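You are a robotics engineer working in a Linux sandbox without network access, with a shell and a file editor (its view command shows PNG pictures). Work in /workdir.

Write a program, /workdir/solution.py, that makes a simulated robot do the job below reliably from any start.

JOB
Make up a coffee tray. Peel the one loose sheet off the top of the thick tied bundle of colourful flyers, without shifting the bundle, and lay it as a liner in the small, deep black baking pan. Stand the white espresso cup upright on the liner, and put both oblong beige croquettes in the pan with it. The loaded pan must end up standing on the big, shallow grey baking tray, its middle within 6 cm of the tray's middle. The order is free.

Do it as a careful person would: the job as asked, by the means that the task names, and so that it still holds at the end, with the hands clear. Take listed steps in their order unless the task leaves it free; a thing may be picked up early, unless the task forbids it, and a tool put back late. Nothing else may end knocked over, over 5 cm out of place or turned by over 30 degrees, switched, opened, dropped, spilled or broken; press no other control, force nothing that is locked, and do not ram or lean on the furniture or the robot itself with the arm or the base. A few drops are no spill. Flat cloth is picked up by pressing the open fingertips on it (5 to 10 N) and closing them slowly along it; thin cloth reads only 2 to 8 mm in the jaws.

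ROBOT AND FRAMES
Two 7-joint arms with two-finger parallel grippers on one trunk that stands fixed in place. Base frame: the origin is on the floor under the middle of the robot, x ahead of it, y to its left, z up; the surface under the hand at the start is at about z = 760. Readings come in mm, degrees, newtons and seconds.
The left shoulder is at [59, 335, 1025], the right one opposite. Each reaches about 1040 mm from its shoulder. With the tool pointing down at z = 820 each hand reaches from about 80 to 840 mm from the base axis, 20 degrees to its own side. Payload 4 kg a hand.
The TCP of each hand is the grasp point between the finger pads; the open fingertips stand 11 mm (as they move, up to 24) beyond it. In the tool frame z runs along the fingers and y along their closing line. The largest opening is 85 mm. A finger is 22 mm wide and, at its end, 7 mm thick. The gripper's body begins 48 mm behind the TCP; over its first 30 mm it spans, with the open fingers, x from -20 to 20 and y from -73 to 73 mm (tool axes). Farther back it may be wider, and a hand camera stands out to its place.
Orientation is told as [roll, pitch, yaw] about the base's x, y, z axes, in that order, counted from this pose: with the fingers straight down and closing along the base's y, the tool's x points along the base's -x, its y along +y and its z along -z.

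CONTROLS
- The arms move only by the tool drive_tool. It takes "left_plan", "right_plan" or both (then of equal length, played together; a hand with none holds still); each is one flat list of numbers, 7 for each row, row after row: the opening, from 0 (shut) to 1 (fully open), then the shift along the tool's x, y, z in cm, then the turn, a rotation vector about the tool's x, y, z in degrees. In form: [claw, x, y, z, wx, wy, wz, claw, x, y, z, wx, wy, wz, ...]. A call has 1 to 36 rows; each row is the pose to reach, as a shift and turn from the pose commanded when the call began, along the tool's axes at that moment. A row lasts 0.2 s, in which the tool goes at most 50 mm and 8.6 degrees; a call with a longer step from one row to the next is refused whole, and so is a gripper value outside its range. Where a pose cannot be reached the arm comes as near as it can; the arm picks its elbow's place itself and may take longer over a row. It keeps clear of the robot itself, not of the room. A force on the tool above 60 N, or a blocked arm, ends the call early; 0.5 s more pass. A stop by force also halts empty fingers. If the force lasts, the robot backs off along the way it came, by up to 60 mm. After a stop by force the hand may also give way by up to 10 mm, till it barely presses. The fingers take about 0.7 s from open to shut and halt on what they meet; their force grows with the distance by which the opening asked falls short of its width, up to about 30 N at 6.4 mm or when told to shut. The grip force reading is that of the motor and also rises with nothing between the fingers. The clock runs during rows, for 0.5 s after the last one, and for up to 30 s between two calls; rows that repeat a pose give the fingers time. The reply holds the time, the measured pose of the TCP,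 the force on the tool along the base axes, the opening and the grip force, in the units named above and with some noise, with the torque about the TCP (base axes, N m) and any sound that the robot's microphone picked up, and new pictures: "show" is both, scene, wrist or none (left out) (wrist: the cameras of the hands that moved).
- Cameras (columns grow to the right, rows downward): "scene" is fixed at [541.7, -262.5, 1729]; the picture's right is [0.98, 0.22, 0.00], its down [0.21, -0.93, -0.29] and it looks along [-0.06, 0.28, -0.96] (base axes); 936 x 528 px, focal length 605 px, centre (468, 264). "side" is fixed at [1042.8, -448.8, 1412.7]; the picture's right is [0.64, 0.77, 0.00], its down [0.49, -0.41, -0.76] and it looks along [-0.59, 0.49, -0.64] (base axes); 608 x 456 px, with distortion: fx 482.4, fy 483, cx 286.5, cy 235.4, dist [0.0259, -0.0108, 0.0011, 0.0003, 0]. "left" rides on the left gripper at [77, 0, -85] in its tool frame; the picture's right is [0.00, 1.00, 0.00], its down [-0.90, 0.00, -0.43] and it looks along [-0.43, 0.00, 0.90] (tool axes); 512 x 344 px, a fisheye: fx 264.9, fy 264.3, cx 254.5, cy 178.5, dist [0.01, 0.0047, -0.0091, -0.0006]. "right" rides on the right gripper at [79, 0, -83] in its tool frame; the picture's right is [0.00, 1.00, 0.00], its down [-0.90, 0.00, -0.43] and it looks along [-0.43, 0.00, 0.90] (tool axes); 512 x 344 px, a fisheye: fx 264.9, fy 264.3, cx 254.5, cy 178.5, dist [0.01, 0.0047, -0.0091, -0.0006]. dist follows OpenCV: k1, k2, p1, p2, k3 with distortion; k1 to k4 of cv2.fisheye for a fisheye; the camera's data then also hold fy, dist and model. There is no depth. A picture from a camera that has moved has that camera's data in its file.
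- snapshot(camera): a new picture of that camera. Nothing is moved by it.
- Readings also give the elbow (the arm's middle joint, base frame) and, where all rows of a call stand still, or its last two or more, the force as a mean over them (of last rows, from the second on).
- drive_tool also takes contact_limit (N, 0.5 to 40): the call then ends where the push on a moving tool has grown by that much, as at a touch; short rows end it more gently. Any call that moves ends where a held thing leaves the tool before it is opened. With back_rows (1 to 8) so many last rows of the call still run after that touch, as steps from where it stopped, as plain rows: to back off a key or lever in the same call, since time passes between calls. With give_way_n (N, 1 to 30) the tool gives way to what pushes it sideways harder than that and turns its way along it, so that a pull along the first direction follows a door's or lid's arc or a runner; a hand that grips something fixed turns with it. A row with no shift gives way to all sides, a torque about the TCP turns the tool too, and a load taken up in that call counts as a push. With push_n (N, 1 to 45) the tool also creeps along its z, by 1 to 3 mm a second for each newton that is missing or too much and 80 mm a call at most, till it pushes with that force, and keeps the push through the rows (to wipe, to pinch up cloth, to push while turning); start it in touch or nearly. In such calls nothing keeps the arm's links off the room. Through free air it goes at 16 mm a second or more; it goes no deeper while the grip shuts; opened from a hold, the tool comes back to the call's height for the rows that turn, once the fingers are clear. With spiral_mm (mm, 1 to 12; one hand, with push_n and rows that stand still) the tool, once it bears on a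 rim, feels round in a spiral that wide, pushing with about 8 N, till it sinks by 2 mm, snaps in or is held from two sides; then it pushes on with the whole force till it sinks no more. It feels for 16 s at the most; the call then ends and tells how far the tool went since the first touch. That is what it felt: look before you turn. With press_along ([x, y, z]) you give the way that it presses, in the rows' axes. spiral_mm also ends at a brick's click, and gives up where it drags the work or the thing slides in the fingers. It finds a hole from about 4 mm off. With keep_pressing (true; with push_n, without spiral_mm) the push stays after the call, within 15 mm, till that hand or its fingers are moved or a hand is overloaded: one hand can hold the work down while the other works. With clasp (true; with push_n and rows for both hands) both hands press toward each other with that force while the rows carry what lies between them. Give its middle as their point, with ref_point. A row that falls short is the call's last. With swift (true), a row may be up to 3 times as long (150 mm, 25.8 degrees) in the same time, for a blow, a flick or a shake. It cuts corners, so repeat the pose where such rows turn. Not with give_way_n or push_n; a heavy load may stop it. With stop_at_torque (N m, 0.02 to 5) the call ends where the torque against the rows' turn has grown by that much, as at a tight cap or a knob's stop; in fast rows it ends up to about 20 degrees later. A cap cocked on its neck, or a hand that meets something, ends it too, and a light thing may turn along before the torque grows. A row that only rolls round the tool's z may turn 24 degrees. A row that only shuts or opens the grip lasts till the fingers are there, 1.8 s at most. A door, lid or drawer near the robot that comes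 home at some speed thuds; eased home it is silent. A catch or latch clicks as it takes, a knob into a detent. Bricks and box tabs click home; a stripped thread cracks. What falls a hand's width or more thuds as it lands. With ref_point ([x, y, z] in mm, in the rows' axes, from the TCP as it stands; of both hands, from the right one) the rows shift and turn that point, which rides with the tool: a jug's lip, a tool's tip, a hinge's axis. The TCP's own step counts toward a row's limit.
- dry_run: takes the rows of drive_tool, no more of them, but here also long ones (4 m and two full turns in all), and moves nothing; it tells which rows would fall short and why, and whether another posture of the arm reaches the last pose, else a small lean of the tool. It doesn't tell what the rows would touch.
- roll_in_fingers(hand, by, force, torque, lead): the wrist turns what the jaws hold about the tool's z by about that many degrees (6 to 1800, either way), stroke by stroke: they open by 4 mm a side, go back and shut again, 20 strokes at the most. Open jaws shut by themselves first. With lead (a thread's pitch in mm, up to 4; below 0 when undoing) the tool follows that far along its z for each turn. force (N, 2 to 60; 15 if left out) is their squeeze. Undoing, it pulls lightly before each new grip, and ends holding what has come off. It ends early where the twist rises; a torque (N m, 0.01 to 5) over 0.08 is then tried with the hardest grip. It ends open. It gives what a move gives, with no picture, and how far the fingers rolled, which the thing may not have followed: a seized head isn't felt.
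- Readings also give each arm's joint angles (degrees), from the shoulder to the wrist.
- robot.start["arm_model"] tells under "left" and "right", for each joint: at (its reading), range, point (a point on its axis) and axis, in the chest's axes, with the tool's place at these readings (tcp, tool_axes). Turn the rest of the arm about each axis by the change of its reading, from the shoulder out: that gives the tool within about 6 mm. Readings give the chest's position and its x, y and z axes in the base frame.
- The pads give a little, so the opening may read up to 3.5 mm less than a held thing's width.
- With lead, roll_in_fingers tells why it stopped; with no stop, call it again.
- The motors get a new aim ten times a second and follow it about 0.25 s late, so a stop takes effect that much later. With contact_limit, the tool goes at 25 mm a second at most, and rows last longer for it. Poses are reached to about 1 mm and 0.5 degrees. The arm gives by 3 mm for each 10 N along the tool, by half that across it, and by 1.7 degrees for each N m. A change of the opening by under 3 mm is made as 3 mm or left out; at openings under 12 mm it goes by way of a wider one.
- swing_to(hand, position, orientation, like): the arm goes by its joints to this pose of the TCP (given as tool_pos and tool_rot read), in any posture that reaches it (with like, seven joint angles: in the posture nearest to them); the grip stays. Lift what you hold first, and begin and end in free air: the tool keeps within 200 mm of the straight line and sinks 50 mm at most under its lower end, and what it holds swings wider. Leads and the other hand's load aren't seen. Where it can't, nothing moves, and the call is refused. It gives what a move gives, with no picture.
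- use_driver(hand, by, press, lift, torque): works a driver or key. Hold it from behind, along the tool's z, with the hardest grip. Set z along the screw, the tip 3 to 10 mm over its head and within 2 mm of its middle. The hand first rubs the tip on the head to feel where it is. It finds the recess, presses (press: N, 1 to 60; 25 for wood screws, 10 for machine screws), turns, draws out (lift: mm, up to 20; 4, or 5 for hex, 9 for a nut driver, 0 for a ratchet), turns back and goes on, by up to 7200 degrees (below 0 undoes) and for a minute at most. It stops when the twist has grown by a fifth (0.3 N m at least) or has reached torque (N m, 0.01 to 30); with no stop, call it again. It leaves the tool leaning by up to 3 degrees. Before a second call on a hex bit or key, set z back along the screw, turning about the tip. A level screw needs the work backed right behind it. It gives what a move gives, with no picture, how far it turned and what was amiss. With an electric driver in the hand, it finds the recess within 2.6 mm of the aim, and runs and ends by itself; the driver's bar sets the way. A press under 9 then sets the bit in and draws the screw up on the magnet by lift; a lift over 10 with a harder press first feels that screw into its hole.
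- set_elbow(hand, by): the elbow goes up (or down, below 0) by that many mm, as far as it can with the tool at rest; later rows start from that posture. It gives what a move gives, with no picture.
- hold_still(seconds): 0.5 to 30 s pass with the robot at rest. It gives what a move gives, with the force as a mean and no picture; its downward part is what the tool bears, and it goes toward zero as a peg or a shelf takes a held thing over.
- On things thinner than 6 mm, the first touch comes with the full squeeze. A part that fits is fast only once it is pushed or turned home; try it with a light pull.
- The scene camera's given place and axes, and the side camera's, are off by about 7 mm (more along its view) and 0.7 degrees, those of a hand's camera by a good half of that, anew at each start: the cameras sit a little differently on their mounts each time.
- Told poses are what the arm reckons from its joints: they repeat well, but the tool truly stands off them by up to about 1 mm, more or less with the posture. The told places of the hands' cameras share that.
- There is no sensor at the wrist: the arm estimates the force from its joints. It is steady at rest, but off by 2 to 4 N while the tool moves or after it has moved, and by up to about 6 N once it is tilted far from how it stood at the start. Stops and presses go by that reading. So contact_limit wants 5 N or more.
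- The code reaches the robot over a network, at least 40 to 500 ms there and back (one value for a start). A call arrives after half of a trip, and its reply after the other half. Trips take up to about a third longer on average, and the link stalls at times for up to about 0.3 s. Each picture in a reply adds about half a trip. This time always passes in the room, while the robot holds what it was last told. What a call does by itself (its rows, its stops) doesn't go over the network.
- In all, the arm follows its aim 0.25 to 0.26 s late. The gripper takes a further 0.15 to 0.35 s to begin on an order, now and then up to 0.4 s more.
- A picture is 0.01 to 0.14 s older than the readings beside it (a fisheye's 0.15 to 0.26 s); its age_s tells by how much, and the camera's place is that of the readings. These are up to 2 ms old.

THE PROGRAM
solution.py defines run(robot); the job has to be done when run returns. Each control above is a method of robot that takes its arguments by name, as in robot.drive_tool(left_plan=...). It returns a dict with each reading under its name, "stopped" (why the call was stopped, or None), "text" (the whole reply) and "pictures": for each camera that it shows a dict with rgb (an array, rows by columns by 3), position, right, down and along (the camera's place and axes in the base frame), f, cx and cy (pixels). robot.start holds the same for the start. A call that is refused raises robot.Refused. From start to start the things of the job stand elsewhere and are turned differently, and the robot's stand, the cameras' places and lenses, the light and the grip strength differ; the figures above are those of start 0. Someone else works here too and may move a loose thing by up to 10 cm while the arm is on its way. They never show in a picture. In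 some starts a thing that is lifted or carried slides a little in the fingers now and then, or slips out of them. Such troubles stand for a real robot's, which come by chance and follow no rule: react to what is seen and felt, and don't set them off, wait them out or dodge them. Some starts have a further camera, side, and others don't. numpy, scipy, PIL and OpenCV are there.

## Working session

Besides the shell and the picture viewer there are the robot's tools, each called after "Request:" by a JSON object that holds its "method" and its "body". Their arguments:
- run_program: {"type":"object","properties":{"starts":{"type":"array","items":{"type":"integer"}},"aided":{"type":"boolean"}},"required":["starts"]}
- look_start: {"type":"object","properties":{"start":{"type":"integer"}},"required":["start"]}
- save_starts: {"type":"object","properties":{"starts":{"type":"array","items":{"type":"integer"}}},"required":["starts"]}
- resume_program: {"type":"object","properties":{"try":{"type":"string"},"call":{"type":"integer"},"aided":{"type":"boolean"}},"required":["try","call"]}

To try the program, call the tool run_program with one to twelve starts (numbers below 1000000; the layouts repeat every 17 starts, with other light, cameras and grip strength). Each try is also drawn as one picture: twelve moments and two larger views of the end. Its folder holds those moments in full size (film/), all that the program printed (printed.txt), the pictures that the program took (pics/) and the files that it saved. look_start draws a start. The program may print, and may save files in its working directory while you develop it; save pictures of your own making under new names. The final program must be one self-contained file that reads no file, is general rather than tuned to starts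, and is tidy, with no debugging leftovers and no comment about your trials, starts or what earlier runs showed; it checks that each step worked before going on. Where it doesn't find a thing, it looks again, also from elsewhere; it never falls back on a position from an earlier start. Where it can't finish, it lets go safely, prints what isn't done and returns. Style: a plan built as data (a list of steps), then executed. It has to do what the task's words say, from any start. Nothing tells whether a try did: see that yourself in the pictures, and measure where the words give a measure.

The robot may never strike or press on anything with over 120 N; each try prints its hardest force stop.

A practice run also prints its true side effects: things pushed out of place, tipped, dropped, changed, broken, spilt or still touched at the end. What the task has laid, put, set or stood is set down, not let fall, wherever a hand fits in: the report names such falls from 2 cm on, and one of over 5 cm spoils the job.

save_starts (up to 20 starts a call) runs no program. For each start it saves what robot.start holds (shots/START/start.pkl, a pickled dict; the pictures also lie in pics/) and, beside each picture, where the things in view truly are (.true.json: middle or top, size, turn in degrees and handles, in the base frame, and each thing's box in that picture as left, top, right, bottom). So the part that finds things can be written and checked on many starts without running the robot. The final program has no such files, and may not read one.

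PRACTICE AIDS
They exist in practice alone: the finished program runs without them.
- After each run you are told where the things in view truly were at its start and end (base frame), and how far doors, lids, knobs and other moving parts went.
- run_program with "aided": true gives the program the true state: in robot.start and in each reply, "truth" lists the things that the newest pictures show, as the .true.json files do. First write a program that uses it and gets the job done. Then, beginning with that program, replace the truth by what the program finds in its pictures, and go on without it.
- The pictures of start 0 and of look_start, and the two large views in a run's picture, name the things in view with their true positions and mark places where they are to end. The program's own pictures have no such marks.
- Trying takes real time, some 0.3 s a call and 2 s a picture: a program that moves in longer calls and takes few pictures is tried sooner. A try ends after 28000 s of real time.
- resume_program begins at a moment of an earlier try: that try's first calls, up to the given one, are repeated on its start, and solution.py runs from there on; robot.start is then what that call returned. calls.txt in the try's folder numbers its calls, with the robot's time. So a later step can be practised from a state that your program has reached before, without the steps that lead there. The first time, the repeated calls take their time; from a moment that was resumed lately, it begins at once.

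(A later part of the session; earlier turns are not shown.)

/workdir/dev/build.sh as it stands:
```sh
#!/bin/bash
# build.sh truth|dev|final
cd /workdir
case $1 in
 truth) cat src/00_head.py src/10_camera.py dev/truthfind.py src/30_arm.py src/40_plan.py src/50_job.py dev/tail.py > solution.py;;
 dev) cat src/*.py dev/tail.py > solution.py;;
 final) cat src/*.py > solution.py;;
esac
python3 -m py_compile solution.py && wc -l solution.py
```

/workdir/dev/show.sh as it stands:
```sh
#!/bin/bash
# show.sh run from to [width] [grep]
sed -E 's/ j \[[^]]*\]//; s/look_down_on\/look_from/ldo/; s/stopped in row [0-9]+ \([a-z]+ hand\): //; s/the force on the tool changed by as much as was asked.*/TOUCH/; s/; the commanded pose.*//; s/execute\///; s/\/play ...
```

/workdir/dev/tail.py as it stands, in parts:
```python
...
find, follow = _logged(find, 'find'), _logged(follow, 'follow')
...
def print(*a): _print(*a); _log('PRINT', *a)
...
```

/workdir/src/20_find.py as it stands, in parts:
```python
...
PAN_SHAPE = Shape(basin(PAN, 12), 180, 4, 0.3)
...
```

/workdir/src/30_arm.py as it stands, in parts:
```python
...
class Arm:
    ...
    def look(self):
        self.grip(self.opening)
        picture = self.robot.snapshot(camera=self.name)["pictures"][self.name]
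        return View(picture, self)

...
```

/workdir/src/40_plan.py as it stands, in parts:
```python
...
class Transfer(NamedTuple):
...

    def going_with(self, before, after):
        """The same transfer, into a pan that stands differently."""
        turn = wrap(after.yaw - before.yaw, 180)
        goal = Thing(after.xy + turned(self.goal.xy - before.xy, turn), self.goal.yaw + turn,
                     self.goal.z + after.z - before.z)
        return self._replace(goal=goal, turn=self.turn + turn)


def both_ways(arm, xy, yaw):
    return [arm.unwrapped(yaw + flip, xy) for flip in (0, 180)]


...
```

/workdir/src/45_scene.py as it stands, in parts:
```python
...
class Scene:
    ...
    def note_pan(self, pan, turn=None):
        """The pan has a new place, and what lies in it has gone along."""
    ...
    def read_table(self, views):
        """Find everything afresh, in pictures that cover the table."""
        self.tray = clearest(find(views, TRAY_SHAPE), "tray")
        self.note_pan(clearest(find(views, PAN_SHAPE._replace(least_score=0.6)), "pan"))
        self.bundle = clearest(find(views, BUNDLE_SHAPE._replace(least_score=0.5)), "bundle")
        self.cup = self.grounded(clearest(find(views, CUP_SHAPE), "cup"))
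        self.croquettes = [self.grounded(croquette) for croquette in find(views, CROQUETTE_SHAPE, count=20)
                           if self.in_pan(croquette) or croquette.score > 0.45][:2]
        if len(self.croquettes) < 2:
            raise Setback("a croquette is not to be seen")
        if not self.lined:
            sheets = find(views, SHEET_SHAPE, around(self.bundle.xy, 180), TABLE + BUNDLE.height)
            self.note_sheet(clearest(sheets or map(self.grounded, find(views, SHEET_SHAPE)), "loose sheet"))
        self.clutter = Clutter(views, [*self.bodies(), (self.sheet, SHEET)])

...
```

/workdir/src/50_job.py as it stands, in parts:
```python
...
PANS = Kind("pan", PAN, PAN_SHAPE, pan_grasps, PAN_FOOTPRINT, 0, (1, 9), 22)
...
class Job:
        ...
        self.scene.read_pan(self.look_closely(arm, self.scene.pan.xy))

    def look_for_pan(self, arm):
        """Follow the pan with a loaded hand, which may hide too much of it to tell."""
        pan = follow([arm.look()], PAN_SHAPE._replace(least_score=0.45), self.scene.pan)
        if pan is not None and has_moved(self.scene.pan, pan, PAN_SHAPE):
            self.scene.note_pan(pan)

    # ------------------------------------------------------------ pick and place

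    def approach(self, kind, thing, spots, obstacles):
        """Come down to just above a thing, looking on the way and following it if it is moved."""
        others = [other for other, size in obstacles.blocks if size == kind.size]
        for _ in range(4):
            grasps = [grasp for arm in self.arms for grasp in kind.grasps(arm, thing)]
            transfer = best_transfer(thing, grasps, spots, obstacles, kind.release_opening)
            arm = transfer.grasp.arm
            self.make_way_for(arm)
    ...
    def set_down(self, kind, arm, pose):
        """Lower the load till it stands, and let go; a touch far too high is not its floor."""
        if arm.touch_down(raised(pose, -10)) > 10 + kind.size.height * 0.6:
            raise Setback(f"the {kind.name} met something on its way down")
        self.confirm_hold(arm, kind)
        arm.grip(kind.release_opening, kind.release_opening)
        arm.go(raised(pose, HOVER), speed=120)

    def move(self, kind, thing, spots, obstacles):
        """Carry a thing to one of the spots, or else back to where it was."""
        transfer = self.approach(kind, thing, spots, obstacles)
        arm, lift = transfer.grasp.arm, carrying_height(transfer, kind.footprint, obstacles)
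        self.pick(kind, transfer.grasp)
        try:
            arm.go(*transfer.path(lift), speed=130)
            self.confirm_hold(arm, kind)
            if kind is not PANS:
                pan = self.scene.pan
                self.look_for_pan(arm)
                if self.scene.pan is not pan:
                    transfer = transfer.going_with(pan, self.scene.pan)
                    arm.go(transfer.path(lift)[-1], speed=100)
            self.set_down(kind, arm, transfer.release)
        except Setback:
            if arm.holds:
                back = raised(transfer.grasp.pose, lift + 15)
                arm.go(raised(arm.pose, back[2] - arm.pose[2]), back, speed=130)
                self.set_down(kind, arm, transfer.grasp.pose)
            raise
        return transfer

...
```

Request:
{"method": "run_program", "body": {"starts": [17,21,23], "aided": true}}

```text
start 17: the program crashed; ended at 9 s after 1 calls; force stops 0; side effects: none; picture: runs/017_start17/film.png
truly, at the start (base frame, mm): coupon flyer middle [450.0, -270.0, 816.0], its own corners [[406.0, -375.0, 816.0], [515.0, -364.0, 816.0], [494.0, -165.0, 816.0], [385.0, -176.0, 816.0]], 100% lying open; baking pan middle [428.0, 153.0, 780.0], turned -92.0 degrees; espresso cup middle [484.0, -81.0, 785.0], turned -168.0 degrees; croquette middle [722.0, -239.0, 771.0], turned 177.0 degrees; croquette middle [752.0, -171.0, 773.0], turned -9.0 degrees; baking tray middle [719.0, 87.0, 770.0], turned -97.0 degrees; tied bundle of flyers middle [470.0, -270.0, 788.0], turned 0.0 degrees; table rag middle [433.0, 473.0, 764.0], its own corners [[370.0, 536.0, 761.0], [369.0, 529.0, 762.0], [373.0, 529.0, 764.0], [381.0, 534.0, 765.0]], 29% lying open; tortilla press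 lever middle [696.0, 490.0, 806.0], turned to -0.0 degrees (shut 0.0, open 105.0); flour canister middle [800.0, 350.0, 815.0], turned 90.0 degrees; tortilla press middle [678.0, 490.0, 795.0], turned 90.0 degrees; kitchen scale middle [680.0, -490.0, 769.0], turned 90.0 degrees; kitchen scale tare button middle [766.0, -435.0, 779.0], slid to -0.0 (shut 0.0, open 2.0)
truly, at the end (base frame, mm): coupon flyer middle [450.0, -270.0, 816.0], its own corners [[406.0, -375.0, 816.0], [515.0, -364.0, 816.0], [494.0, -165.0, 816.0], [385.0, -176.0, 816.0]], 100% lying open; baking pan middle [428.0, 153.0, 780.0], turned -92.0 degrees; espresso cup middle [484.0, -81.0, 785.0], turned -168.0 degrees; croquette middle [722.0, -239.0, 771.0], turned 177.0 degrees; croquette middle [752.0, -171.0, 773.0], turned -9.0 degrees; baking tray middle [719.0, 87.0, 770.0], turned -97.0 degrees; tied bundle of flyers middle [470.0, -270.0, 788.0], turned 0.0 degrees; table rag middle [433.0, 473.0, 764.0], its own corners [[370.0, 536.0, 761.0], [369.0, 529.0, 762.0], [373.0, 529.0, 764.0], [381.0, 534.0, 765.0]], 29% lying open; tortilla press lever middle [696.0, 490.0, 806.0], turned to -0.0 degrees (shut 0.0, open 105.0); tortilla press middle [678.0, 490.0, 795.0], turned 90.0 degrees; kitchen scale middle [680.0, -490.0, 769.0], turned 90.0 degrees; kitchen scale tare button middle [766.0, -435.0, 779.0], slid to -0.0 (shut 0.0, open 2.0)
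truly, parts that move: tortilla press lever turns from 0 (shut) to 105 (open) degrees: -0 at the start, -0 to -0 on the way, -0 at the end; kitchen scale tare button slides from 0 (shut) to 2 (open) mm: -0 at the start, -0 to -0 on the way, -0 at the end
Traceback (most recent call last):
  File "solution.py", line 1401, in run
    _run(_Spy(robot))
    ~~~~^^^^^^^^^^^^^
  File "solution.py", line 1333, in run
    arm.swing(arm.rest)
    ~~~~~~~~~^^^^^^^^^^
  File "solution.py", line 645, in swing
    self._order(self.robot.swing_to, hand=self.name, position=pose[:3].tolist(),
    ~~~~~~~~~~~^^^^^^^^^^^^^^^^^^^^^^^^^^^^^^^^^^^^^^^^^^^^^^^^^^^^^^^^^^^^^^^^^
  File "solution.py", line 577, in _order
    reply = control(**arguments)
  File "solution.py", line 1381, in call
    _log(s.n, rep['time'], h[0].upper(), _where(), np.round(r('tool_pos')).astype(int).tolist(), np.round(r('tool_rot')).astype(int).tolist(),
    ~~~~^^^^^^^^^^^^^^^^^^^^^^^^^^^^^^^^^^^^^^^^^^^^^^^^^^^^^^^^^^^^^^^^^^^^^^^^^^^^^^^^^^^^^^^^^^^^^^^^^^^^^^^^^^^^^^^^^^^^^^^^^^^^^^^^^^^^^^
  File "solution.py", line 1350, in _log
    def _log(*a): print(*a, file=_LOG, flush=True)
                  ~~~~~^^^^^^^^^^^^^^^^^^^^^^^^^^^
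TypeError: print() got an unexpected keyword argument 'file'

During handling of the above exception, another exception occurred:

Traceback (most recent call last):
  File "solution.py", line 1403, in run
    _log(_tb.format_exc()); print(_tb.format_exc()[-600:])
    ~~~~^^^^^^^^^^^^^^^^^^
  File "solution.py", line 1350, in _log
    def _log(*a): print(*a, file=_LOG, flush=True)
                  ~~~~~^^^^^^^^^^^^^^^^^^^^^^^^^^^
TypeError: print() got an unexpected keyword argument 'file'

start 21: the program crashed; ended at 10 s after 1 calls; force stops 0; side effects: none; picture: runs/017_start21/film.png
truly, at the start (base frame, mm): coupon flyer middle [500.0, -270.0, 816.0], its own corners [[456.0, -375.0, 816.0], [565.0, -364.0, 816.0], [544.0, -165.0, 816.0], [435.0, -176.0, 816.0]], 100% lying open; baking pan middle [494.0, 258.0, 780.0], turned 9.0 degrees; espresso cup middle [499.0, -45.0, 785.0], turned 63.0 degrees; croquette middle [571.0, -437.0, 771.0], turned -157.0 degrees; croquette middle [743.0, -188.0, 773.0], turned 152.0 degrees; baking tray middle [787.0, -1.0, 770.0], turned 0.0 degrees; tied bundle of flyers middle [520.0, -270.0, 788.0], turned 0.0 degrees; table rag middle [483.0, 473.0, 764.0], its own corners [[420.0, 536.0, 761.0], [419.0, 529.0, 762.0], [423.0, 529.0, 764.0], [431.0, 534.0, 765.0]], 29% lying open; tortilla press lever middle [746.0, 490.0, 806.0], turned to -0.0 degrees (shut 0.0, open 105.0); flour canister middle [850.0, 350.0, 815.0], turned 90.0 degrees; kitchen scale middle [730.0, -490.0, 769.0], turned 90.0 degrees
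truly, at the end (base frame, mm): coupon flyer middle [500.0, -270.0, 816.0], its own corners [[456.0, -375.0, 816.0], [565.0, -364.0, 816.0], [544.0, -165.0, 816.0], [435.0, -176.0, 816.0]], 100% lying open; baking pan middle [494.0, 258.0, 780.0], turned 9.0 degrees; espresso cup middle [499.0, -45.0, 785.0], turned 63.0 degrees; croquette middle [571.0, -437.0, 771.0], turned -157.0 degrees; croquette middle [743.0, -188.0, 773.0], turned 152.0 degrees; baking tray middle [787.0, -1.0, 770.0], turned 0.0 degrees; tied bundle of flyers middle [520.0, -270.0, 788.0], turned 0.0 degrees; table rag middle [483.0, 473.0, 764.0], its own corners [[420.0, 536.0, 761.0], [419.0, 529.0, 762.0], [423.0, 529.0, 764.0], [431.0, 534.0, 765.0]], 29% lying open; tortilla press middle [728.0, 490.0, 795.0], turned 90.0 degrees; tortilla press lever middle [746.0, 490.0, 806.0], turned to -0.0 degrees (shut 0.0, open 105.0); kitchen scale middle [730.0, -490.0, 769.0], turned 90.0 degrees
truly, parts that move: tortilla press lever turns from 0 (shut) to 105 (open) degrees: -0 at the start, -0 to -0 on the way, -0 at the end
Traceback (most recent call last):
  File "solution.py", line 1401, in run
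    _run(_Spy(robot))
    ~~~~^^^^^^^^^^^^^
  File "solution.py", line 1333, in run
    arm.swing(arm.rest)
    ~~~~~~~~~^^^^^^^^^^
  File "solution.py", line 645, in swing
    self._order(self.robot.swing_to, hand=self.name, position=pose[:3].tolist(),
    ~~~~~~~~~~~^^^^^^^^^^^^^^^^^^^^^^^^^^^^^^^^^^^^^^^^^^^^^^^^^^^^^^^^^^^^^^^^^
  File "solution.py", line 577, in _order
    reply = control(**arguments)
  File "solution.py", line 1381, in call
    _log(s.n, rep['time'], h[0].upper(), _where(), np.round(r('tool_pos')).astype(int).tolist(), np.round(r('tool_rot')).astype(int).tolist(),
    ~~~~^^^^^^^^^^^^^^^^^^^^^^^^^^^^^^^^^^^^^^^^^^^^^^^^^^^^^^^^^^^^^^^^^^^^^^^^^^^^^^^^^^^^^^^^^^^^^^^^^^^^^^^^^^^^^^^^^^^^^^^^^^^^^^^^^^^^^^
  File "solution.py", line 1350, in _log
    def _log(*a): print(*a, file=_LOG, flush=True)
                  ~~~~~^^^^^^^^^^^^^^^^^^^^^^^^^^^
TypeError: print() got an unexpected keyword argument 'file'

During handling of the above exception, another exception occurred:

Traceback (most recent call last):
  File "solution.py", line 1403, in run
    _log(_tb.format_exc()); print(_tb.format_exc()[-600:])
    ~~~~^^^^^^^^^^^^^^^^^^
  File "solution.py", line 1350, in _log
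    def _log(*a): print(*a, file=_LOG, flush=True)
                  ~~~~~^^^^^^^^^^^^^^^^^^^^^^^^^^^
TypeError: print() got an unexpected keyword argument 'file'

start 23: the program crashed; ended at 10 s after 1 calls; force stops 0; side effects: none; picture: runs/017_start23/film.png
truly, at the start (base frame, mm): coupon flyer middle [500.0, -220.0, 816.0], its own corners [[456.0, -325.0, 816.0], [565.0, -314.0, 816.0], [544.0, -115.0, 816.0], [435.0, -126.0, 816.0]], 100% lying open; baking pan middle [533.0, 311.0, 780.0], turned 0.0 degrees; espresso cup middle [520.0, 120.0, 785.0], turned 138.0 degrees; croquette middle [699.0, -148.0, 771.0], turned 86.0 degrees; croquette middle [790.0, -135.0, 773.0], turned -174.0 degrees; baking tray middle [787.0, 49.0, 770.0], turned 0.0 degrees; tied bundle of flyers middle [520.0, -220.0, 788.0], turned 0.0 degrees; table rag middle [483.0, 523.0, 764.0], its own corners [[420.0, 586.0, 761.0], [419.0, 579.0, 762.0], [423.0, 579.0, 764.0], [431.0, 584.0, 765.0]], 29% lying open; tortilla press lever middle [746.0, 540.0, 806.0], turned to -0.0 degrees (shut 0.0, open 105.0); tortilla press middle [728.0, 540.0, 795.0], turned 90.0 degrees; kitchen scale middle [730.0, -440.0, 769.0], turned 90.0 degrees; kitchen scale tare button middle [816.0, -385.0, 779.0], slid to -0.0 (shut 0.0, open 2.0); flour canister middle [850.0, 400.0, 815.0], turned 90.0 degrees
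truly, at the end (base frame, mm): coupon flyer middle [500.0, -220.0, 816.0], its own corners [[456.0, -325.0, 816.0], [565.0, -314.0, 816.0], [544.0, -115.0, 816.0], [435.0, -126.0, 816.0]], 100% lying open; baking pan middle [533.0, 311.0, 780.0], turned 0.0 degrees; espresso cup middle [520.0, 120.0, 785.0], turned 138.0 degrees; croquette middle [699.0, -148.0, 771.0], turned 86.0 degrees; croquette middle [790.0, -135.0, 773.0], turned -174.0 degrees; baking tray middle [787.0, 49.0, 770.0], turned 0.0 degrees; tied bundle of flyers middle [520.0, -220.0, 788.0], turned 0.0 degrees; table rag middle [483.0, 523.0, 764.0], its own corners [[420.0, 586.0, 761.0], [419.0, 579.0, 762.0], [423.0, 579.0, 764.0], [431.0, 584.0, 765.0]], 29% lying open; kitchen scale middle [730.0, -440.0, 769.0], turned 90.0 degrees; tortilla press middle [728.0, 540.0, 795.0], turned 90.0 degrees; tortilla press lever middle [746.0, 540.0, 806.0], turned to -0.0 degrees (shut 0.0, open 105.0); kitchen scale tare button middle [816.0, -385.0, 779.0], slid to -0.0 (shut 0.0, open 2.0)
truly, parts that move: tortilla press lever turns from 0 (shut) to 105 (open) degrees: -0 at the start, -0 to -0 on the way, -0 at the end; kitchen scale tare button slides from 0 (shut) to 2 (open) mm: -0 at the start, -0 to -0 on the way, -0 at the end
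Traceback (most recent call last):
  File "solution.py", line 1401, in run
    _run(_Spy(robot))
    ~~~~^^^^^^^^^^^^^
  File "solution.py", line 1333, in run
    arm.swing(arm.rest)
    ~~~~~~~~~^^^^^^^^^^
  File "solution.py", line 645, in swing
    self._order(self.robot.swing_to, hand=self.name, position=pose[:3].tolist(),
    ~~~~~~~~~~~^^^^^^^^^^^^^^^^^^^^^^^^^^^^^^^^^^^^^^^^^^^^^^^^^^^^^^^^^^^^^^^^^
  File "solution.py", line 577, in _order
    reply = control(**arguments)
  File "solution.py", line 1381, in call
    _log(s.n, rep['time'], h[0].upper(), _where(), np.round(r('tool_pos')).astype(int).tolist(), np.round(r('tool_rot')).astype(int).tolist(),
    ~~~~^^^^^^^^^^^^^^^^^^^^^^^^^^^^^^^^^^^^^^^^^^^^^^^^^^^^^^^^^^^^^^^^^^^^^^^^^^^^^^^^^^^^^^^^^^^^^^^^^^^^^^^^^^^^^^^^^^^^^^^^^^^^^^^^^^^^^^
  File "solution.py", line 1350, in _log
    def _log(*a): print(*a, file=_LOG, flush=True)
                  ~~~~~^^^^^^^^^^^^^^^^^^^^^^^^^^^
TypeError: print() got an unexpected keyword argument 'file'

During handling of the above exception, another exception occurred:

Traceback (most recent call last):
  File "solution.py", line 1403, in run
    _log(_tb.format_exc()); print(_tb.format_exc()[-600:])
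    ~~~~^^^^^^^^^^^^^^^^^^
  File "solution.py", line 1350, in _log
    def _log(*a): print(*a, file=_LOG, flush=True)
                  ~~~~~^^^^^^^^^^^^^^^^^^^^^^^^^^^
TypeError: print() got an unexpected keyword argument 'file'
```

```bash
cd /workdir; sed -i 's/^def _log(\*a): print(/import builtins as _b\ndef _log(*a): _b.print(/' dev/tail.py; rm -rf runs/017_start*/rec.pkl; dev/build.sh dev; python3 - <<'EOF'
import runpy,os
os.chdir('/tmp'); g=runpy.run_path('/workdir/solution.py'); g['print']('x'); print(open('/tmp/log.txt').read())
EOF
```

```text
1405 solution.py
x
PRINT x
```

Request:
{"method": "run_program", "body": {"starts": [21], "aided": true}}

```text
start 21: the program ran to its end; ended at 440 s after 220 calls; force stops 0; side effects: none; picture: runs/018_start21/film.png
truly, at the start (base frame, mm): coupon flyer middle [500.0, -270.0, 816.0], its own corners [[456.0, -375.0, 816.0], [565.0, -364.0, 816.0], [544.0, -165.0, 816.0], [435.0, -176.0, 816.0]], 100% lying open; baking pan middle [494.0, 258.0, 780.0], turned 9.0 degrees; espresso cup middle [499.0, -45.0, 785.0], turned 63.0 degrees; croquette middle [571.0, -437.0, 771.0], turned -157.0 degrees; croquette middle [743.0, -188.0, 773.0], turned 152.0 degrees; baking tray middle [787.0, -1.0, 770.0], turned 0.0 degrees; tied bundle of flyers middle [520.0, -270.0, 788.0], turned 0.0 degrees; table rag middle [483.0, 473.0, 764.0], its own corners [[420.0, 536.0, 761.0], [419.0, 529.0, 762.0], [423.0, 529.0, 764.0], [431.0, 534.0, 765.0]], 29% lying open; tortilla press lever middle [746.0, 490.0, 806.0], turned to -0.0 degrees (shut 0.0, open 105.0); flour canister middle [850.0, 350.0, 815.0], turned 90.0 degrees; kitchen scale middle [730.0, -490.0, 769.0], turned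 90.0 degrees
truly, at the end (base frame, mm): coupon flyer middle [764.0, -3.0, 771.0], its own corners [[671.0, 52.0, 790.0], [671.0, -58.0, 789.0], [863.0, -58.0, 768.0], [863.0, 52.0, 768.0]], 100% lying open; baking pan middle [768.0, -2.0, 784.0], turned -90.0 degrees; espresso cup middle [813.0, 15.0, 793.0], turned 60.0 degrees; croquette middle [724.0, 28.0, 779.0], turned -154.0 degrees; croquette middle [733.0, -35.0, 781.0], turned 169.0 degrees; baking tray middle [787.0, -1.0, 770.0], turned 0.0 degrees; table rag middle [483.0, 473.0, 764.0], its own corners [[420.0, 536.0, 761.0], [419.0, 529.0, 762.0], [423.0, 529.0, 764.0], [431.0, 534.0, 765.0]], 29% lying open; tied bundle of flyers middle [520.0, -270.0, 788.0], turned 0.0 degrees; tortilla press middle [728.0, 490.0, 795.0], turned 90.0 degrees; tortilla press lever middle [746.0, 490.0, 806.0], turned to -0.0 degrees (shut 0.0, open 105.0); kitchen scale middle [730.0, -490.0, 769.0], turned 90.0 degrees
truly, parts that move: tortilla press lever turns from 0 (shut) to 105 (open) degrees: -0 at the start, -0 to -0 on the way, -0 at the end; kitchen scale tare button slides from 0 (shut) to 2 (open) mm: -0 at the start, -0 to -0 on the way, -0 at the end; citrus press lever turns from 0 (shut) to 105 (open) degrees: -0 at the start, -0 to -0 on the way, -0 at the end
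put the second croquette in the pan: right arm: the hand fell short of its pose
put the second croquette in the pan: right arm: the hand fell short of its pose
```

```bash
cd /workdir; dev/show.sh 018_start21 0 300 150 "find|follow|PRINT|cpu"; grep -n -B4 -A3 PRINT runs/018_start21/log.txt | cut -c1-230 | sed 's/execute\///'
```

```text
    find tray [786,-0 y-0 s0.84] [767,-0 y-0 s0.58] [808,-0 y-0 s0.57]
    find pan [495,259 y99 s0.86]
    find bundle [523,-267 y-1 s0.73]
    find cup [491,-61 y63 s0.93]
    find croquette [571,-434 y22 s0.80] [742,-186 y152 s0.60]
    find sheet [500,-267 y96 s0.52] [466,-271 y97 s0.34]
    follow pan [495,259 y-81 s0.86] -> [495,257 y-81 s0.91]
    follow pan [495,257 y-81 s0.91] -> [496,257 y-82 s0.80]
    follow tray [786,-0 y-0 s0.84] -> [788,1 y-0 s0.98]
    follow pan [766,-0 y-0 s0.00] -> [768,-1 y-0 s0.94]
    find croquette
    follow sheet [500,-267 y96 s0.52] -> [500,-269 y96 s0.66]
    follow bundle [523,-267 y-1 s0.73] -> [525,-268 y-1 s0.59]
    follow sheet [504,-306 y96 s0.66] -> [503,-305 y96 s0.62]
    follow bundle [525,-268 y-1 s0.59] -> [525,-268 y-1 s0.76]
    follow pan [768,-1 y-0 s0.94] -> [767,1 y-0 s0.91]
    follow tray [788,1 y-0 s0.98] -> [787,1 y-0 s0.98]
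    follow pan [768,-1 y-0 s0.94] -> [766,-1 y-0 s0.76]
    follow sheet [766,-1 y-0 s0.00] -> [764,-2 y-1 s0.66]
    find croquette
    follow cup [491,-61 y63 s0.93] -> [490,-61 y63 s0.96]
    follow cup [490,-61 y63 s0.96] -> [491,-61 y63 s0.90]
    follow pan [766,-1 y-0 s0.76] -> [765,-2 y-0 s0.83]
    follow tray [787,1 y-0 s0.98] -> [787,1 y-0 s0.98]
    follow pan [766,-1 y-0 s0.76] -> [766,-1 y-0 s0.79]
    follow cup [806,-1 y60 s0.00] -> [805,-1 y61 s0.96]
    find croquette
    follow croquette [571,-434 y22 s0.80] -> [571,-435 y22 s0.92]
    follow croquette [571,-435 y22 s0.92] -> [571,-435 y22 s0.75]
    follow pan [766,-1 y-0 s0.79] -> [766,-2 y-0 s0.68]
    follow tray [787,1 y-0 s0.98] -> [787,1 y-0 s0.98]
    follow pan [766,-1 y-0 s0.79] -> [766,-1 y-0 s0.79]
    follow cup [804,-1 y61 s0.96] -> [802,0 y61 s0.96]
    find croquette [724,29 y27 s0.73]
    follow croquette [742,-186 y152 s0.60] -> [744,-186 y153 s0.81]
    follow croquette [744,-186 y153 s0.81] -> [743,-186 y151 s0.78]
    follow pan [766,-1 y-0 s0.79] -> [779,-18 y90 s0.81]
PRINT put the second croquette in the pan: right arm: the hand fell short of its pose
    find tray [786,0 y-0 s0.89] [868,0 y0 s0.67] [848,0 y0 s0.65]
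    find pan [768,-0 y-0 s0.65]
    find bundle [524,-267 y-1 s0.92] [437,-266 y-1 s0.58] [461,-266 y179 s0.51]
    find cup [804,0 y62 s0.92]
    find croquette [742,-184 y151 s0.60] [725,27 y28 s0.50]
    follow croquette [742,-184 y151 s0.60] -> [743,-185 y152 s0.83]
    follow croquette [743,-185 y152 s0.83] -> [744,-185 y152 s0.76]
    follow pan [768,-0 y-0 s0.65] -> [779,-18 y90 s0.80]
PRINT put the second croquette in the pan: right arm: the hand fell short of its pose
    find tray [786,0 y-0 s0.88] [848,0 y-0 s0.65] [766,0 y-0 s0.61]
    find pan [768,-0 y-0 s0.67]
    find bundle [523,-267 y-1 s0.91] [428,-266 y-1 s0.69] [461,-266 y179 s0.52]
    find cup [805,0 y62 s0.92]
    find croquette [743,-182 y151 s0.60] [725,29 y29 s0.56]
    follow croquette [743,-182 y151 s0.60] -> [742,-182 y149 s0.68]
    follow croquette [742,-182 y149 s0.68] -> [742,-182 y150 s0.54]
    follow pan [768,-0 y-0 s0.67] -> [767,-0 y-1 s0.85]
    follow tray [786,0 y-0 s0.88] -> [787,1 y-0 s0.98]
    follow pan [768,-0 y-0 s0.67] -> [767,-1 y-0 s0.77]
    follow cup [803,-0 y62 s0.92] -> [803,0 y61 s0.95]
    find croquette [724,30 y27 s0.77] [731,-32 y168 s0.73]
cpu 39.311971406
170-133 259.7 R put_croquette/move/go/play [743, -186, 874] [0, 10, 152] F [0.2, 1.1, 0.8] w 23.9 10.5 j [19, 57, 12, 47, -4, 69, -40]  
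171-134 265.4 R put_croquette/move/set_down/touch_down/feel_to/play [742, -186, 788] [0, 10, 151] F [0.8, -0.1, 2.5] w 23.9 10.5 j [19, 62, 12, 53, -4, 58, -41] stopped in row 25 (right hand): the force on the tool changed
172-135 266.8 R put_croquette/move/set_down/grip/play [742, -186, 788] [0, 10, 151] F [0.8, -0.1, 2.1] w 36.8 0.0 j [19, 62, 12, 53, -4, 58, -41]  
173-136 268.7 R put_croquette/move/set_down/go/play [743, -186, 893] [0, 10, 151] F [-0.3, -0.2, 0.0] w 36.8 0.1 j [19, 56, 12, 45, -4, 72, -40]  
174:PRINT put the second croquette in the pan: right arm: the hand fell short of its pose
175-137 270.1 R let_go/grip/play [743, -186, 893] [0, 10, 151] F [-0.2, -0.2, 0.2] w 50.8 0.1 j [19, 56, 12, 45, -4, 72, -40]  
176-138 271.5 R let_go/rise/play [743, -186, 935] [0, 10, 151] F [-0.5, 0.7, -0.4] w 51.2 0.1 j [18, 55, 12, 40, -4, 78, -40]  
177-139 274.9 R survey/make_way_for/travel/play [399, -470, 1049] [0, 0, 130] F [0.9, 0.8, 1.2] w 50.8 0.0 j [-5, 8, 21, 97, -3, 75, -24]  
--
218-172 339.2 R put_croquette/move/go/play [744, -185, 873] [0, 10, 152] F [0.1, 1.6, 1.0] w 23.9 10.4 j [24, 58, 26, 47, -17, 70, -34]  
219-173 344.9 R put_croquette/move/set_down/touch_down/feel_to/play [743, -184, 788] [0, 10, 152] F [-1.0, -0.1, 2.2] w 23.9 10.4 j [25, 63, 26, 53, -19, 59, -33] stopped in row 25 (right hand): the force on the tool chang
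220-174 346.2 R put_croquette/move/set_down/grip/play [743, -184, 788] [0, 10, 152] F [-0.6, -0.1, 1.4] w 36.8 0.0 j [25, 63, 26, 53, -19, 59, -33]  
221-175 348.2 R put_croquette/move/set_down/go/play [743, -185, 893] [0, 10, 152] F [0.4, 0.6, 0.5] w 36.8 0.1 j [24, 57, 27, 46, -17, 72, -34]  
222:PRINT put the second croquette in the pan: right arm: the hand fell short of its pose
223-176 349.6 R let_go/grip/play [743, -185, 893] [0, 10, 152] F [0.3, 0.7, 0.4] w 50.8 0.1 j [24, 57, 27, 46, -17, 72, -34]  
224-177 351.0 R let_go/rise/play [742, -184, 935] [0, 10, 152] F [-0.7, -0.3, -1.3] w 50.8 0.1 j [23, 56, 27, 41, -16, 78, -35]  
225-178 354.4 R survey/make_way_for/travel/play [399, -469, 1051] [0, 0, 130] F [0.9, 1.4, 1.8] w 50.8 0.2 j [11, 9, 39, 97, -6, 76, -20]  
```

```bash
cd /workdir; python3 - <<'EOF'
p='src/40_plan.py'; s=open(p).read()
a=s.index('\n    def going_with'); b=s.index('\n\ndef both_ways')
s=s[:a]+s[b:]
open(p,'w').write(s)
p='src/45_scene.py'; s=open(p).read()
s=s.replace('PAN_SHAPE._replace(least_score=0.6)','PAN_SHAPE._replace(least_score=0.5)')
open(p,'w').write(s)
p='src/50_job.py'; s=open(p).read()
a=s.index('            if kind is not PANS:'); b=s.index('            self.set_down(kind, arm, transfer.release)')
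s=s[:a]+s[b:]
a=s.index('\n    def look_for_pan'); b=s.index('\n    # ------------------------------------------------------------ pick and place')
s=s[:a]+s[b:]
s=s.replace('''        self.look_for_pan(arm)
''','''        scene.note_pan(follow([arm.look()], PAN_SHAPE._replace(least_score=0.6), scene.pan) or scene.pan)
''')
open(p,'w').write(s)
EOF
dev/build.sh dev
```

```text
1386 solution.py
```

Request:
{"method": "run_program", "body": {"starts": [17,23,33,35,37,39], "aided": true}}

```text
start 17: the program ran to its end; ended at 278 s after 139 calls; force stops 0; side effects: none; picture: runs/019_start17/film.png
truly, at the start (base frame, mm): coupon flyer middle [450.0, -270.0, 816.0], its own corners [[406.0, -375.0, 816.0], [515.0, -364.0, 816.0], [494.0, -165.0, 816.0], [385.0, -176.0, 816.0]], 100% lying open; baking pan middle [428.0, 153.0, 780.0], turned -92.0 degrees; espresso cup middle [484.0, -81.0, 785.0], turned -168.0 degrees; croquette middle [722.0, -239.0, 771.0], turned 177.0 degrees; croquette middle [752.0, -171.0, 773.0], turned -9.0 degrees; baking tray middle [719.0, 87.0, 770.0], turned -97.0 degrees; tied bundle of flyers middle [470.0, -270.0, 788.0], turned 0.0 degrees; table rag middle [433.0, 473.0, 764.0], its own corners [[370.0, 536.0, 761.0], [369.0, 529.0, 762.0], [373.0, 529.0, 764.0], [381.0, 534.0, 765.0]], 29% lying open; tortilla press lever middle [696.0, 490.0, 806.0], turned to -0.0 degrees (shut 0.0, open 105.0); flour canister middle [800.0, 350.0, 815.0], turned 90.0 degrees; tortilla press middle [678.0, 490.0, 795.0], turned 90.0 degrees; kitchen scale middle [680.0, -490.0, 769.0], turned 90.0 degrees; kitchen scale tare button middle [766.0, -435.0, 779.0], slid to -0.0 (shut 0.0, open 2.0)
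truly, at the end (base frame, mm): coupon flyer middle [709.0, 90.0, 771.0], its own corners [[622.0, 156.0, 788.0], [609.0, 47.0, 790.0], [801.0, 22.0, 768.0], [814.0, 131.0, 768.0]], 100% lying open; baking pan middle [711.0, 87.0, 784.0], turned -97.0 degrees; espresso cup middle [731.0, 85.0, 793.0], turned 173.0 degrees; croquette middle [666.0, 51.0, 779.0], turned -173.0 degrees; croquette middle [678.0, 130.0, 781.0], turned -6.0 degrees; baking tray middle [719.0, 87.0, 770.0], turned -97.0 degrees; table rag middle [433.0, 473.0, 764.0], its own corners [[370.0, 536.0, 761.0], [369.0, 529.0, 762.0], [373.0, 529.0, 764.0], [381.0, 534.0, 765.0]], 29% lying open; tied bundle of flyers middle [470.0, -270.0, 788.0], turned 0.0 degrees; tortilla press lever middle [696.0, 490.0, 806.0], turned to -0.0 degrees (shut 0.0, open 105.0); tortilla press middle [678.0, 490.0, 795.0], turned 90.0 degrees; kitchen scale middle [680.0, -490.0, 769.0], turned 90.0 degrees
truly, parts that move: tortilla press lever turns from 0 (shut) to 105 (open) degrees: -0 at the start, -0 to -0 on the way, -0 at the end; kitchen scale tare button slides from 0 (shut) to 2 (open) mm: -0 at the start, -0 to -0 on the way, -0 at the end; citrus press lever turns from 0 (shut) to 105 (open) degrees: -0 at the start, -0 to -0 on the way, -0 at the end

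start 23: the program ran to its end; ended at 304 s after 138 calls; force stops 0; side effects: none; picture: runs/019_start23/film.png
truly, at the start (base frame, mm): coupon flyer middle [500.0, -220.0, 816.0], its own corners [[456.0, -325.0, 816.0], [565.0, -314.0, 816.0], [544.0, -115.0, 816.0], [435.0, -126.0, 816.0]], 100% lying open; baking pan middle [533.0, 311.0, 780.0], turned 0.0 degrees; espresso cup middle [520.0, 120.0, 785.0], turned 138.0 degrees; croquette middle [699.0, -148.0, 771.0], turned 86.0 degrees; croquette middle [790.0, -135.0, 773.0], turned -174.0 degrees; baking tray middle [787.0, 49.0, 770.0], turned 0.0 degrees; tied bundle of flyers middle [520.0, -220.0, 788.0], turned 0.0 degrees; table rag middle [483.0, 523.0, 764.0], its own corners [[420.0, 586.0, 761.0], [419.0, 579.0, 762.0], [423.0, 579.0, 764.0], [431.0, 584.0, 765.0]], 29% lying open; tortilla press lever middle [746.0, 540.0, 806.0], turned to -0.0 degrees (shut 0.0, open 105.0); tortilla press middle [728.0, 540.0, 795.0], turned 90.0 degrees; kitchen scale middle [730.0, -440.0, 769.0], turned 90.0 degrees; kitchen scale tare button middle [816.0, -385.0, 779.0], slid to -0.0 (shut 0.0, open 2.0); flour canister middle [850.0, 400.0, 815.0], turned 90.0 degrees
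truly, at the end (base frame, mm): coupon flyer middle [765.0, 50.0, 771.0], its own corners [[670.0, 105.0, 788.0], [670.0, -5.0, 791.0], [864.0, -5.0, 768.0], [864.0, 105.0, 768.0]], 100% lying open; baking pan middle [767.0, 50.0, 784.0], turned -90.0 degrees; espresso cup middle [794.0, 57.0, 793.0], turned 150.0 degrees; croquette middle [716.0, 90.0, 779.0], turned 14.0 degrees; croquette middle [726.0, 18.0, 781.0], turned 167.0 degrees; baking tray middle [787.0, 49.0, 770.0], turned 0.0 degrees; table rag middle [483.0, 523.0, 764.0], its own corners [[420.0, 586.0, 761.0], [419.0, 579.0, 762.0], [423.0, 579.0, 764.0], [431.0, 584.0, 765.0]], 29% lying open; tied bundle of flyers middle [520.0, -220.0, 788.0], turned 0.0 degrees; tortilla press middle [728.0, 540.0, 795.0], turned 90.0 degrees; tortilla press lever middle [746.0, 540.0, 806.0], turned to -0.0 degrees (shut 0.0, open 105.0); kitchen scale middle [730.0, -440.0, 769.0], turned 90.0 degrees
truly, parts that move: tortilla press lever turns from 0 (shut) to 105 (open) degrees: -0 at the start, -0 to -0 on the way, -0 at the end; kitchen scale tare button slides from 0 (shut) to 2 (open) mm: -0 at the start, -0 to -0 on the way, -0 at the end; citrus press lever turns from 0 (shut) to 105 (open) degrees: -0 at the start, -0 to -0 on the way, -0 at the end

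start 33: the program ran to its end; ended at 286 s after 139 calls; force stops 0; side effects: none; picture: runs/019_start33/film.png
truly, at the start (base frame, mm): coupon flyer middle [450.0, -270.0, 816.0], its own corners [[406.0, -375.0, 816.0], [515.0, -364.0, 816.0], [494.0, -165.0, 816.0], [385.0, -176.0, 816.0]], 100% lying open; baking pan middle [460.0, 190.0, 780.0], turned 0.0 degrees; espresso cup middle [457.0, 7.0, 785.0], turned -173.0 degrees; croquette middle [507.0, -436.0, 771.0], turned -19.0 degrees; croquette middle [756.0, -235.0, 773.0], turned -71.0 degrees; baking tray middle [707.0, 40.0, 770.0], turned -94.0 degrees; tied bundle of flyers middle [470.0, -270.0, 788.0], turned 0.0 degrees; table rag middle [433.0, 473.0, 764.0], its own corners [[370.0, 536.0, 761.0], [369.0, 529.0, 762.0], [373.0, 529.0, 764.0], [381.0, 534.0, 765.0]], 29% lying open; tortilla press lever middle [696.0, 490.0, 806.0], turned to -0.0 degrees (shut 0.0, open 105.0); tortilla press middle [678.0, 490.0, 795.0], turned 90.0 degrees; flour canister middle [800.0, 350.0, 815.0], turned 90.0 degrees; kitchen scale middle [680.0, -490.0, 769.0], turned 90.0 degrees; kitchen scale tare button middle [766.0, -435.0, 779.0], slid to -0.0 (shut 0.0, open 2.0)
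truly, at the end (base frame, mm): coupon flyer middle [697.0, 41.0, 771.0], its own corners [[607.0, 100.0, 792.0], [600.0, -9.0, 789.0], [793.0, -18.0, 768.0], [799.0, 91.0, 768.0]], 100% lying open; baking pan middle [700.0, 41.0, 784.0], turned 87.0 degrees; espresso cup middle [721.0, 34.0, 793.0], turned -168.0 degrees; croquette middle [662.0, 72.0, 779.0], turned -35.0 degrees; croquette middle [659.0, -7.0, 781.0], turned -3.0 degrees; baking tray middle [707.0, 40.0, 770.0], turned -94.0 degrees; table rag middle [433.0, 473.0, 764.0], its own corners [[370.0, 536.0, 761.0], [369.0, 529.0, 762.0], [373.0, 529.0, 764.0], [381.0, 534.0, 765.0]], 29% lying open; tied bundle of flyers middle [470.0, -270.0, 788.0], turned 0.0 degrees; tortilla press lever middle [696.0, 490.0, 806.0], turned to -0.0 degrees (shut 0.0, open 105.0); tortilla press middle [678.0, 490.0, 795.0], turned 90.0 degrees; kitchen scale middle [680.0, -490.0, 769.0], turned 90.0 degrees
truly, parts that move: tortilla press lever turns from 0 (shut) to 105 (open) degrees: -0 at the start, -0 to -0 on the way, -0 at the end; kitchen scale tare button slides from 0 (shut) to 2 (open) mm: -0 at the start, -0 to -0 on the way, -0 at the end; citrus press lever turns from 0 (shut) to 105 (open) degrees: -0 at the start, -0 to -0 on the way, -0 at the end

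start 35: the program ran to its end; ended at 108 s after 42 calls; force stops 0; side effects: none; picture: runs/019_start35/film.png
truly, at the start (base frame, mm): coupon flyer middle [450.0, -220.0, 816.0], its own corners [[406.0, -325.0, 816.0], [515.0, -314.0, 816.0], [494.0, -115.0, 816.0], [385.0, -126.0, 816.0]], 100% lying open; baking pan middle [444.0, 181.0, 780.0], turned -175.0 degrees; espresso cup middle [460.0, -29.0, 785.0], turned 171.0 degrees; croquette middle [662.0, -226.0, 771.0], turned 119.0 degrees; croquette middle [743.0, -150.0, 773.0], turned 5.0 degrees; baking tray middle [737.0, 49.0, 770.0], turned 0.0 degrees; tied bundle of flyers middle [470.0, -220.0, 788.0], turned 0.0 degrees; kitchen scale middle [680.0, -440.0, 769.0], turned 90.0 degrees; table rag middle [433.0, 523.0, 764.0], its own corners [[370.0, 586.0, 761.0], [369.0, 579.0, 762.0], [373.0, 579.0, 764.0], [381.0, 584.0, 765.0]], 29% lying open; flour canister middle [800.0, 400.0, 815.0], turned 90.0 degrees; kitchen scale tare button middle [766.0, -385.0, 779.0], slid to -0.0 (shut 0.0, open 2.0); oil dish middle [830.0, -350.0, 778.0], turned -90.0 degrees; tortilla press lever middle [696.0, 540.0, 806.0], turned to -0.0 degrees (shut 0.0, open 105.0); tortilla press middle [678.0, 540.0, 795.0], turned 90.0 degrees
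truly, at the end (base frame, mm): coupon flyer middle [450.0, -220.0, 816.0], its own corners [[406.0, -325.0, 816.0], [515.0, -314.0, 816.0], [494.0, -115.0, 816.0], [385.0, -126.0, 816.0]], 100% lying open; baking pan middle [444.0, 181.0, 780.0], turned -175.0 degrees; espresso cup middle [460.0, -29.0, 785.0], turned 171.0 degrees; croquette middle [662.0, -226.0, 771.0], turned 119.0 degrees; croquette middle [743.0, -150.0, 773.0], turned 5.0 degrees; baking tray middle [737.0, 49.0, 770.0], turned 0.0 degrees; table rag middle [433.0, 523.0, 764.0], its own corners [[370.0, 586.0, 761.0], [369.0, 579.0, 762.0], [373.0, 579.0, 764.0], [381.0, 584.0, 765.0]], 29% lying open; tied bundle of flyers middle [470.0, -220.0, 788.0], turned 0.0 degrees; tortilla press lever middle [696.0, 540.0, 806.0], turned to -0.0 degrees (shut 0.0, open 105.0); tortilla press middle [678.0, 540.0, 795.0], turned 90.0 degrees; kitchen scale middle [680.0, -440.0, 769.0], turned 90.0 degrees
truly, parts that move: kitchen scale tare button slides from 0 (shut) to 2 (open) mm: -0 at the start, -0 to -0 on the way, -0 at the end; tortilla press lever turns from 0 (shut) to 105 (open) degrees: -0 at the start, -0 to -0 on the way, -0 at the end
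cannot go on: a croquette is not to be seen
not done: put the pan on the tray
not done: lay the loose sheet in the pan
not done: stand the cup on the liner
not done: put the first croquette in the pan
not done: put the second croquette in the pan

start 37: the program ran to its end; ended at 300 s after 138 calls; force stops 0; side effects: none; picture: runs/019_start37/film.png
truly, at the start (base frame, mm): coupon flyer middle [450.0, -270.0, 816.0], its own corners [[406.0, -375.0, 816.0], [515.0, -364.0, 816.0], [494.0, -165.0, 816.0], [385.0, -176.0, 816.0]], 100% lying open; baking pan middle [474.0, 270.0, 780.0], turned 100.0 degrees; espresso cup middle [461.0, 77.0, 785.0], turned -112.0 degrees; croquette middle [660.0, -350.0, 771.0], turned -2.0 degrees; croquette middle [713.0, -213.0, 773.0], turned 134.0 degrees; baking tray middle [737.0, -1.0, 770.0], turned 0.0 degrees; tied bundle of flyers middle [470.0, -270.0, 788.0], turned 0.0 degrees; table rag middle [433.0, 473.0, 764.0], its own corners [[370.0, 536.0, 761.0], [369.0, 529.0, 762.0], [373.0, 529.0, 764.0], [381.0, 534.0, 765.0]], 29% lying open
truly, at the end (base frame, mm): coupon flyer middle [718.0, -2.0, 771.0], its own corners [[817.0, -57.0, 768.0], [817.0, 53.0, 768.0], [624.0, 52.0, 791.0], [624.0, -58.0, 790.0]], 100% lying open; baking pan middle [720.0, 0.0, 784.0], turned 90.0 degrees; espresso cup middle [769.0, -16.0, 793.0], turned -60.0 degrees; croquette middle [683.0, -32.0, 779.0], turned -2.0 degrees; croquette middle [681.0, 30.0, 781.0], turned -164.0 degrees; baking tray middle [737.0, -1.0, 770.0], turned 0.0 degrees; table rag middle [433.0, 473.0, 764.0], its own corners [[370.0, 536.0, 761.0], [369.0, 529.0, 762.0], [373.0, 529.0, 764.0], [381.0, 534.0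, 765.0]], 29% lying open; tied bundle of flyers middle [470.0, -270.0, 788.0], turned 0.0 degrees; tortilla press lever middle [696.0, 490.0, 806.0], turned to -0.0 degrees (shut 0.0, open 105.0); tortilla press middle [678.0, 490.0, 795.0], turned 90.0 degrees; kitchen scale middle [680.0, -490.0, 769.0], turned 90.0 degrees
truly, parts that move: tortilla press lever turns from 0 (shut) to 105 (open) degrees: -0 at the start, -0 to -0 on the way, -0 at the end; kitchen scale tare button slides from 0 (shut) to 2 (open) mm: -0 at the start, -0 to -0 on the way, -0 at the end; citrus press lever turns from 0 (shut) to 105 (open) degrees: -0 at the start, -0 to -0 on the way, -0 at the end

start 39: the program ran to its end; ended at 358 s after 171 calls; force stops 0; side effects: none; picture: runs/019_start39/film.png
truly, at the start (base frame, mm): coupon flyer middle [500.0, -220.0, 816.0], its own corners [[456.0, -325.0, 816.0], [565.0, -314.0, 816.0], [544.0, -115.0, 816.0], [435.0, -126.0, 816.0]], 100% lying open; baking pan middle [498.0, 321.0, 780.0], turned -11.0 degrees; espresso cup middle [481.0, -26.0, 785.0], turned 161.0 degrees; croquette middle [806.0, -134.0, 771.0], turned -46.0 degrees; croquette middle [893.0, -261.0, 773.0], turned -141.0 degrees; baking tray middle [787.0, 49.0, 770.0], turned 0.0 degrees; tied bundle of flyers middle [520.0, -220.0, 788.0], turned 0.0 degrees; table rag middle [483.0, 523.0, 764.0], its own corners [[420.0, 586.0, 761.0], [419.0, 579.0, 762.0], [423.0, 579.0, 764.0], [431.0, 584.0, 765.0]], 29% lying open; kitchen scale middle [730.0, -440.0, 769.0], turned 90.0 degrees; kitchen scale tare button middle [816.0, -385.0, 779.0], slid to -0.0 (shut 0.0, open 2.0)
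truly, at the end (base frame, mm): coupon flyer middle [761.0, 50.0, 771.0], its own corners [[667.0, 106.0, 789.0], [666.0, -4.0, 791.0], [860.0, -6.0, 768.0], [861.0, 104.0, 768.0]], 100% lying open; baking pan middle [763.0, 52.0, 784.0], turned -91.0 degrees; espresso cup middle [784.0, 55.0, 793.0], turned 164.0 degrees; croquette middle [712.0, 90.0, 779.0], turned -1.0 degrees; croquette middle [723.0, 22.0, 781.0], turned -149.0 degrees; baking tray middle [787.0, 49.0, 770.0], turned 0.0 degrees; table rag middle [483.0, 523.0, 764.0], its own corners [[420.0, 586.0, 761.0], [419.0, 579.0, 762.0], [423.0, 579.0, 764.0], [431.0, 584.0, 765.0]], 29% lying open; tied bundle of flyers middle [520.0, -220.0, 788.0], turned 0.0 degrees; tortilla press middle [728.0, 540.0, 795.0], turned 90.0 degrees; tortilla press lever middle [746.0, 540.0, 806.0], turned to -0.0 degrees (shut 0.0, open 105.0); kitchen scale middle [730.0, -440.0, 769.0], turned 90.0 degrees
truly, parts that move: kitchen scale tare button slides from 0 (shut) to 2 (open) mm: -0 at the start, -0 to -0 on the way, -0 at the end; tortilla press lever turns from 0 (shut) to 105 (open) degrees: -0 at the start, -0 to -0 on the way, -0 at the end; citrus press lever turns from 0 (shut) to 105 (open) degrees: -0 at the start, -0 to -0 on the way, -0 at the end
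put the pan on the tray: left arm: stopped in row 9 (left hand): the held thing left the tool; the commanded pose is now the measured one
```

```bash
cd /workdir; dev/show.sh 019_start35 0 300 150 "find|follow|PRINT|cpu"; for s in 17 23 33 37 39; do dev/show.sh 019_start$s 0 22 150 "find" | tr -s ' ' | tr '\n' ' ' | sed 's/find //g; s/ y-\?[0-9]*//g'; echo; done; python3 dev/sheet.py 3 1400 runs/019_start35/pics/*_{left,right}.png >/dev/null; ls runs/019_start35/pics | grep png | tr '\n' ' '; cat dev/sheet.py
```

```text
    find tray [737,49 y-0 s0.83]
    find pan [445,181 y95 s0.81]
    find bundle [474,-218 y-1 s0.62] [437,-389 y-0 s0.50]
    find cup [479,-32 y172 s0.91]
    find croquette [992,360 y10 s0.29] [962,410 y17 s0.29] [926,-451 y128 s0.28]
    find tray [737,49 y-0 s0.85]
    find pan [444,181 y95 s0.85]
    find bundle [474,-219 y-1 s0.66]
    find cup [479,-32 y171 s0.93]
    find croquette [995,360 y12 s0.38] [963,413 y29 s0.34]
PRINT cannot go on: a croquette is not to be seen
PRINT not done: put the pan on the tray
PRINT not done: lay the loose sheet in the pan
PRINT not done: stand the cup on the liner
PRINT not done: put the first croquette in the pan
PRINT not done: put the second croquette in the pan
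cpu 27.517628517
 tray [718,87 s0.86]  pan [428,153 s0.90]  bundle [474,-268 s0.75]  cup [502,-77 s0.94]  croquette [722,-238 s0.77] [751,-171 s0.77] [842,-413 s0.27]  sheet [451,-269 s0.50] [416,-273 s0.34] 
 tray [786,48 s0.77]  pan [534,310 s0.84]  bundle [523,-218 s0.66]  cup [534,109 s0.91]  croquette [790,-133 s0.64] [695,-144 s0.63]  sheet [500,-218 s0.43] [465,-220 s0.31] 
 tray [706,40 s0.79]  pan [460,189 s0.88]  bundle [475,-268 s0.75]  cup [477,8 s0.90]  croquette [509,-434 s0.80] [755,-234 s0.76] [840,-415 s0.32]  sheet [452,-269 s0.49] [418,-273 s0.34] 
 tray [737,-0 s0.84] [806,-1 s0.57]  pan [476,270 s0.90]  bundle [474,-267 s0.77]  cup [469,95 s0.95]  croquette [659,-349 s0.60] [714,-213 s0.51] [848,-411 s0.30]  sheet [451,-268 s0.57] [417,-272 s0.38] [473,-266 s0.32] 
 tray [787,48 s0.77]  pan [501,322 s0.79]  bundle [524,-220 s0.63]  cup [500,-33 s0.84]  croquette [891,-263 s0.53] [806,-135 s0.48]  sheet [500,-221 s0.43] 
000_left.png 000_right.png 000_scene.png 000_side.png 007_left.png 011_left.png 015_left.png 020_right.png 024_right.png 028_right.png 033_left.png 037_left.png 040_left.png 045_right.png 049_right.png 052_right.png import sys,glob,cv2,numpy as np,os
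# usage: sheet.py rundir pattern cols out [scale]
def sheet(files,cols,out,w=512):
    ims=[]
    for f in files:
        im=cv2.imread(f); h=int(im.shape[0]*w/im.shape[1]); im=cv2.resize(im,(w,h),interpolation=cv2.INTER_AREA)
        cv2.putText(im,os.path.basename(f)[:-4],(5,18),0,0.6,(0,255,0),2); ims.append(im)
    H=max(i.shape[0] for i in ims)
    ims=[cv2.copyMakeBorder(i,0,H-i.shape[0],0,0,0) for i in ims]
    while len(ims)%cols: ims.append(np.zeros_like(ims[0]))
    cv2.imwrite(out,np.vstack([np.hstack(ims[k:k+cols]) for k in range(0,len(ims),cols)]),[cv2.IMWRITE_JPEG_QUALITY,90])
if __name__=='__main__':
    cols=int(sys.argv[1]); w=int(sys.argv[2]); sheet(sys.argv[3:],cols,'/workdir/dev/s.jpg',w)
```

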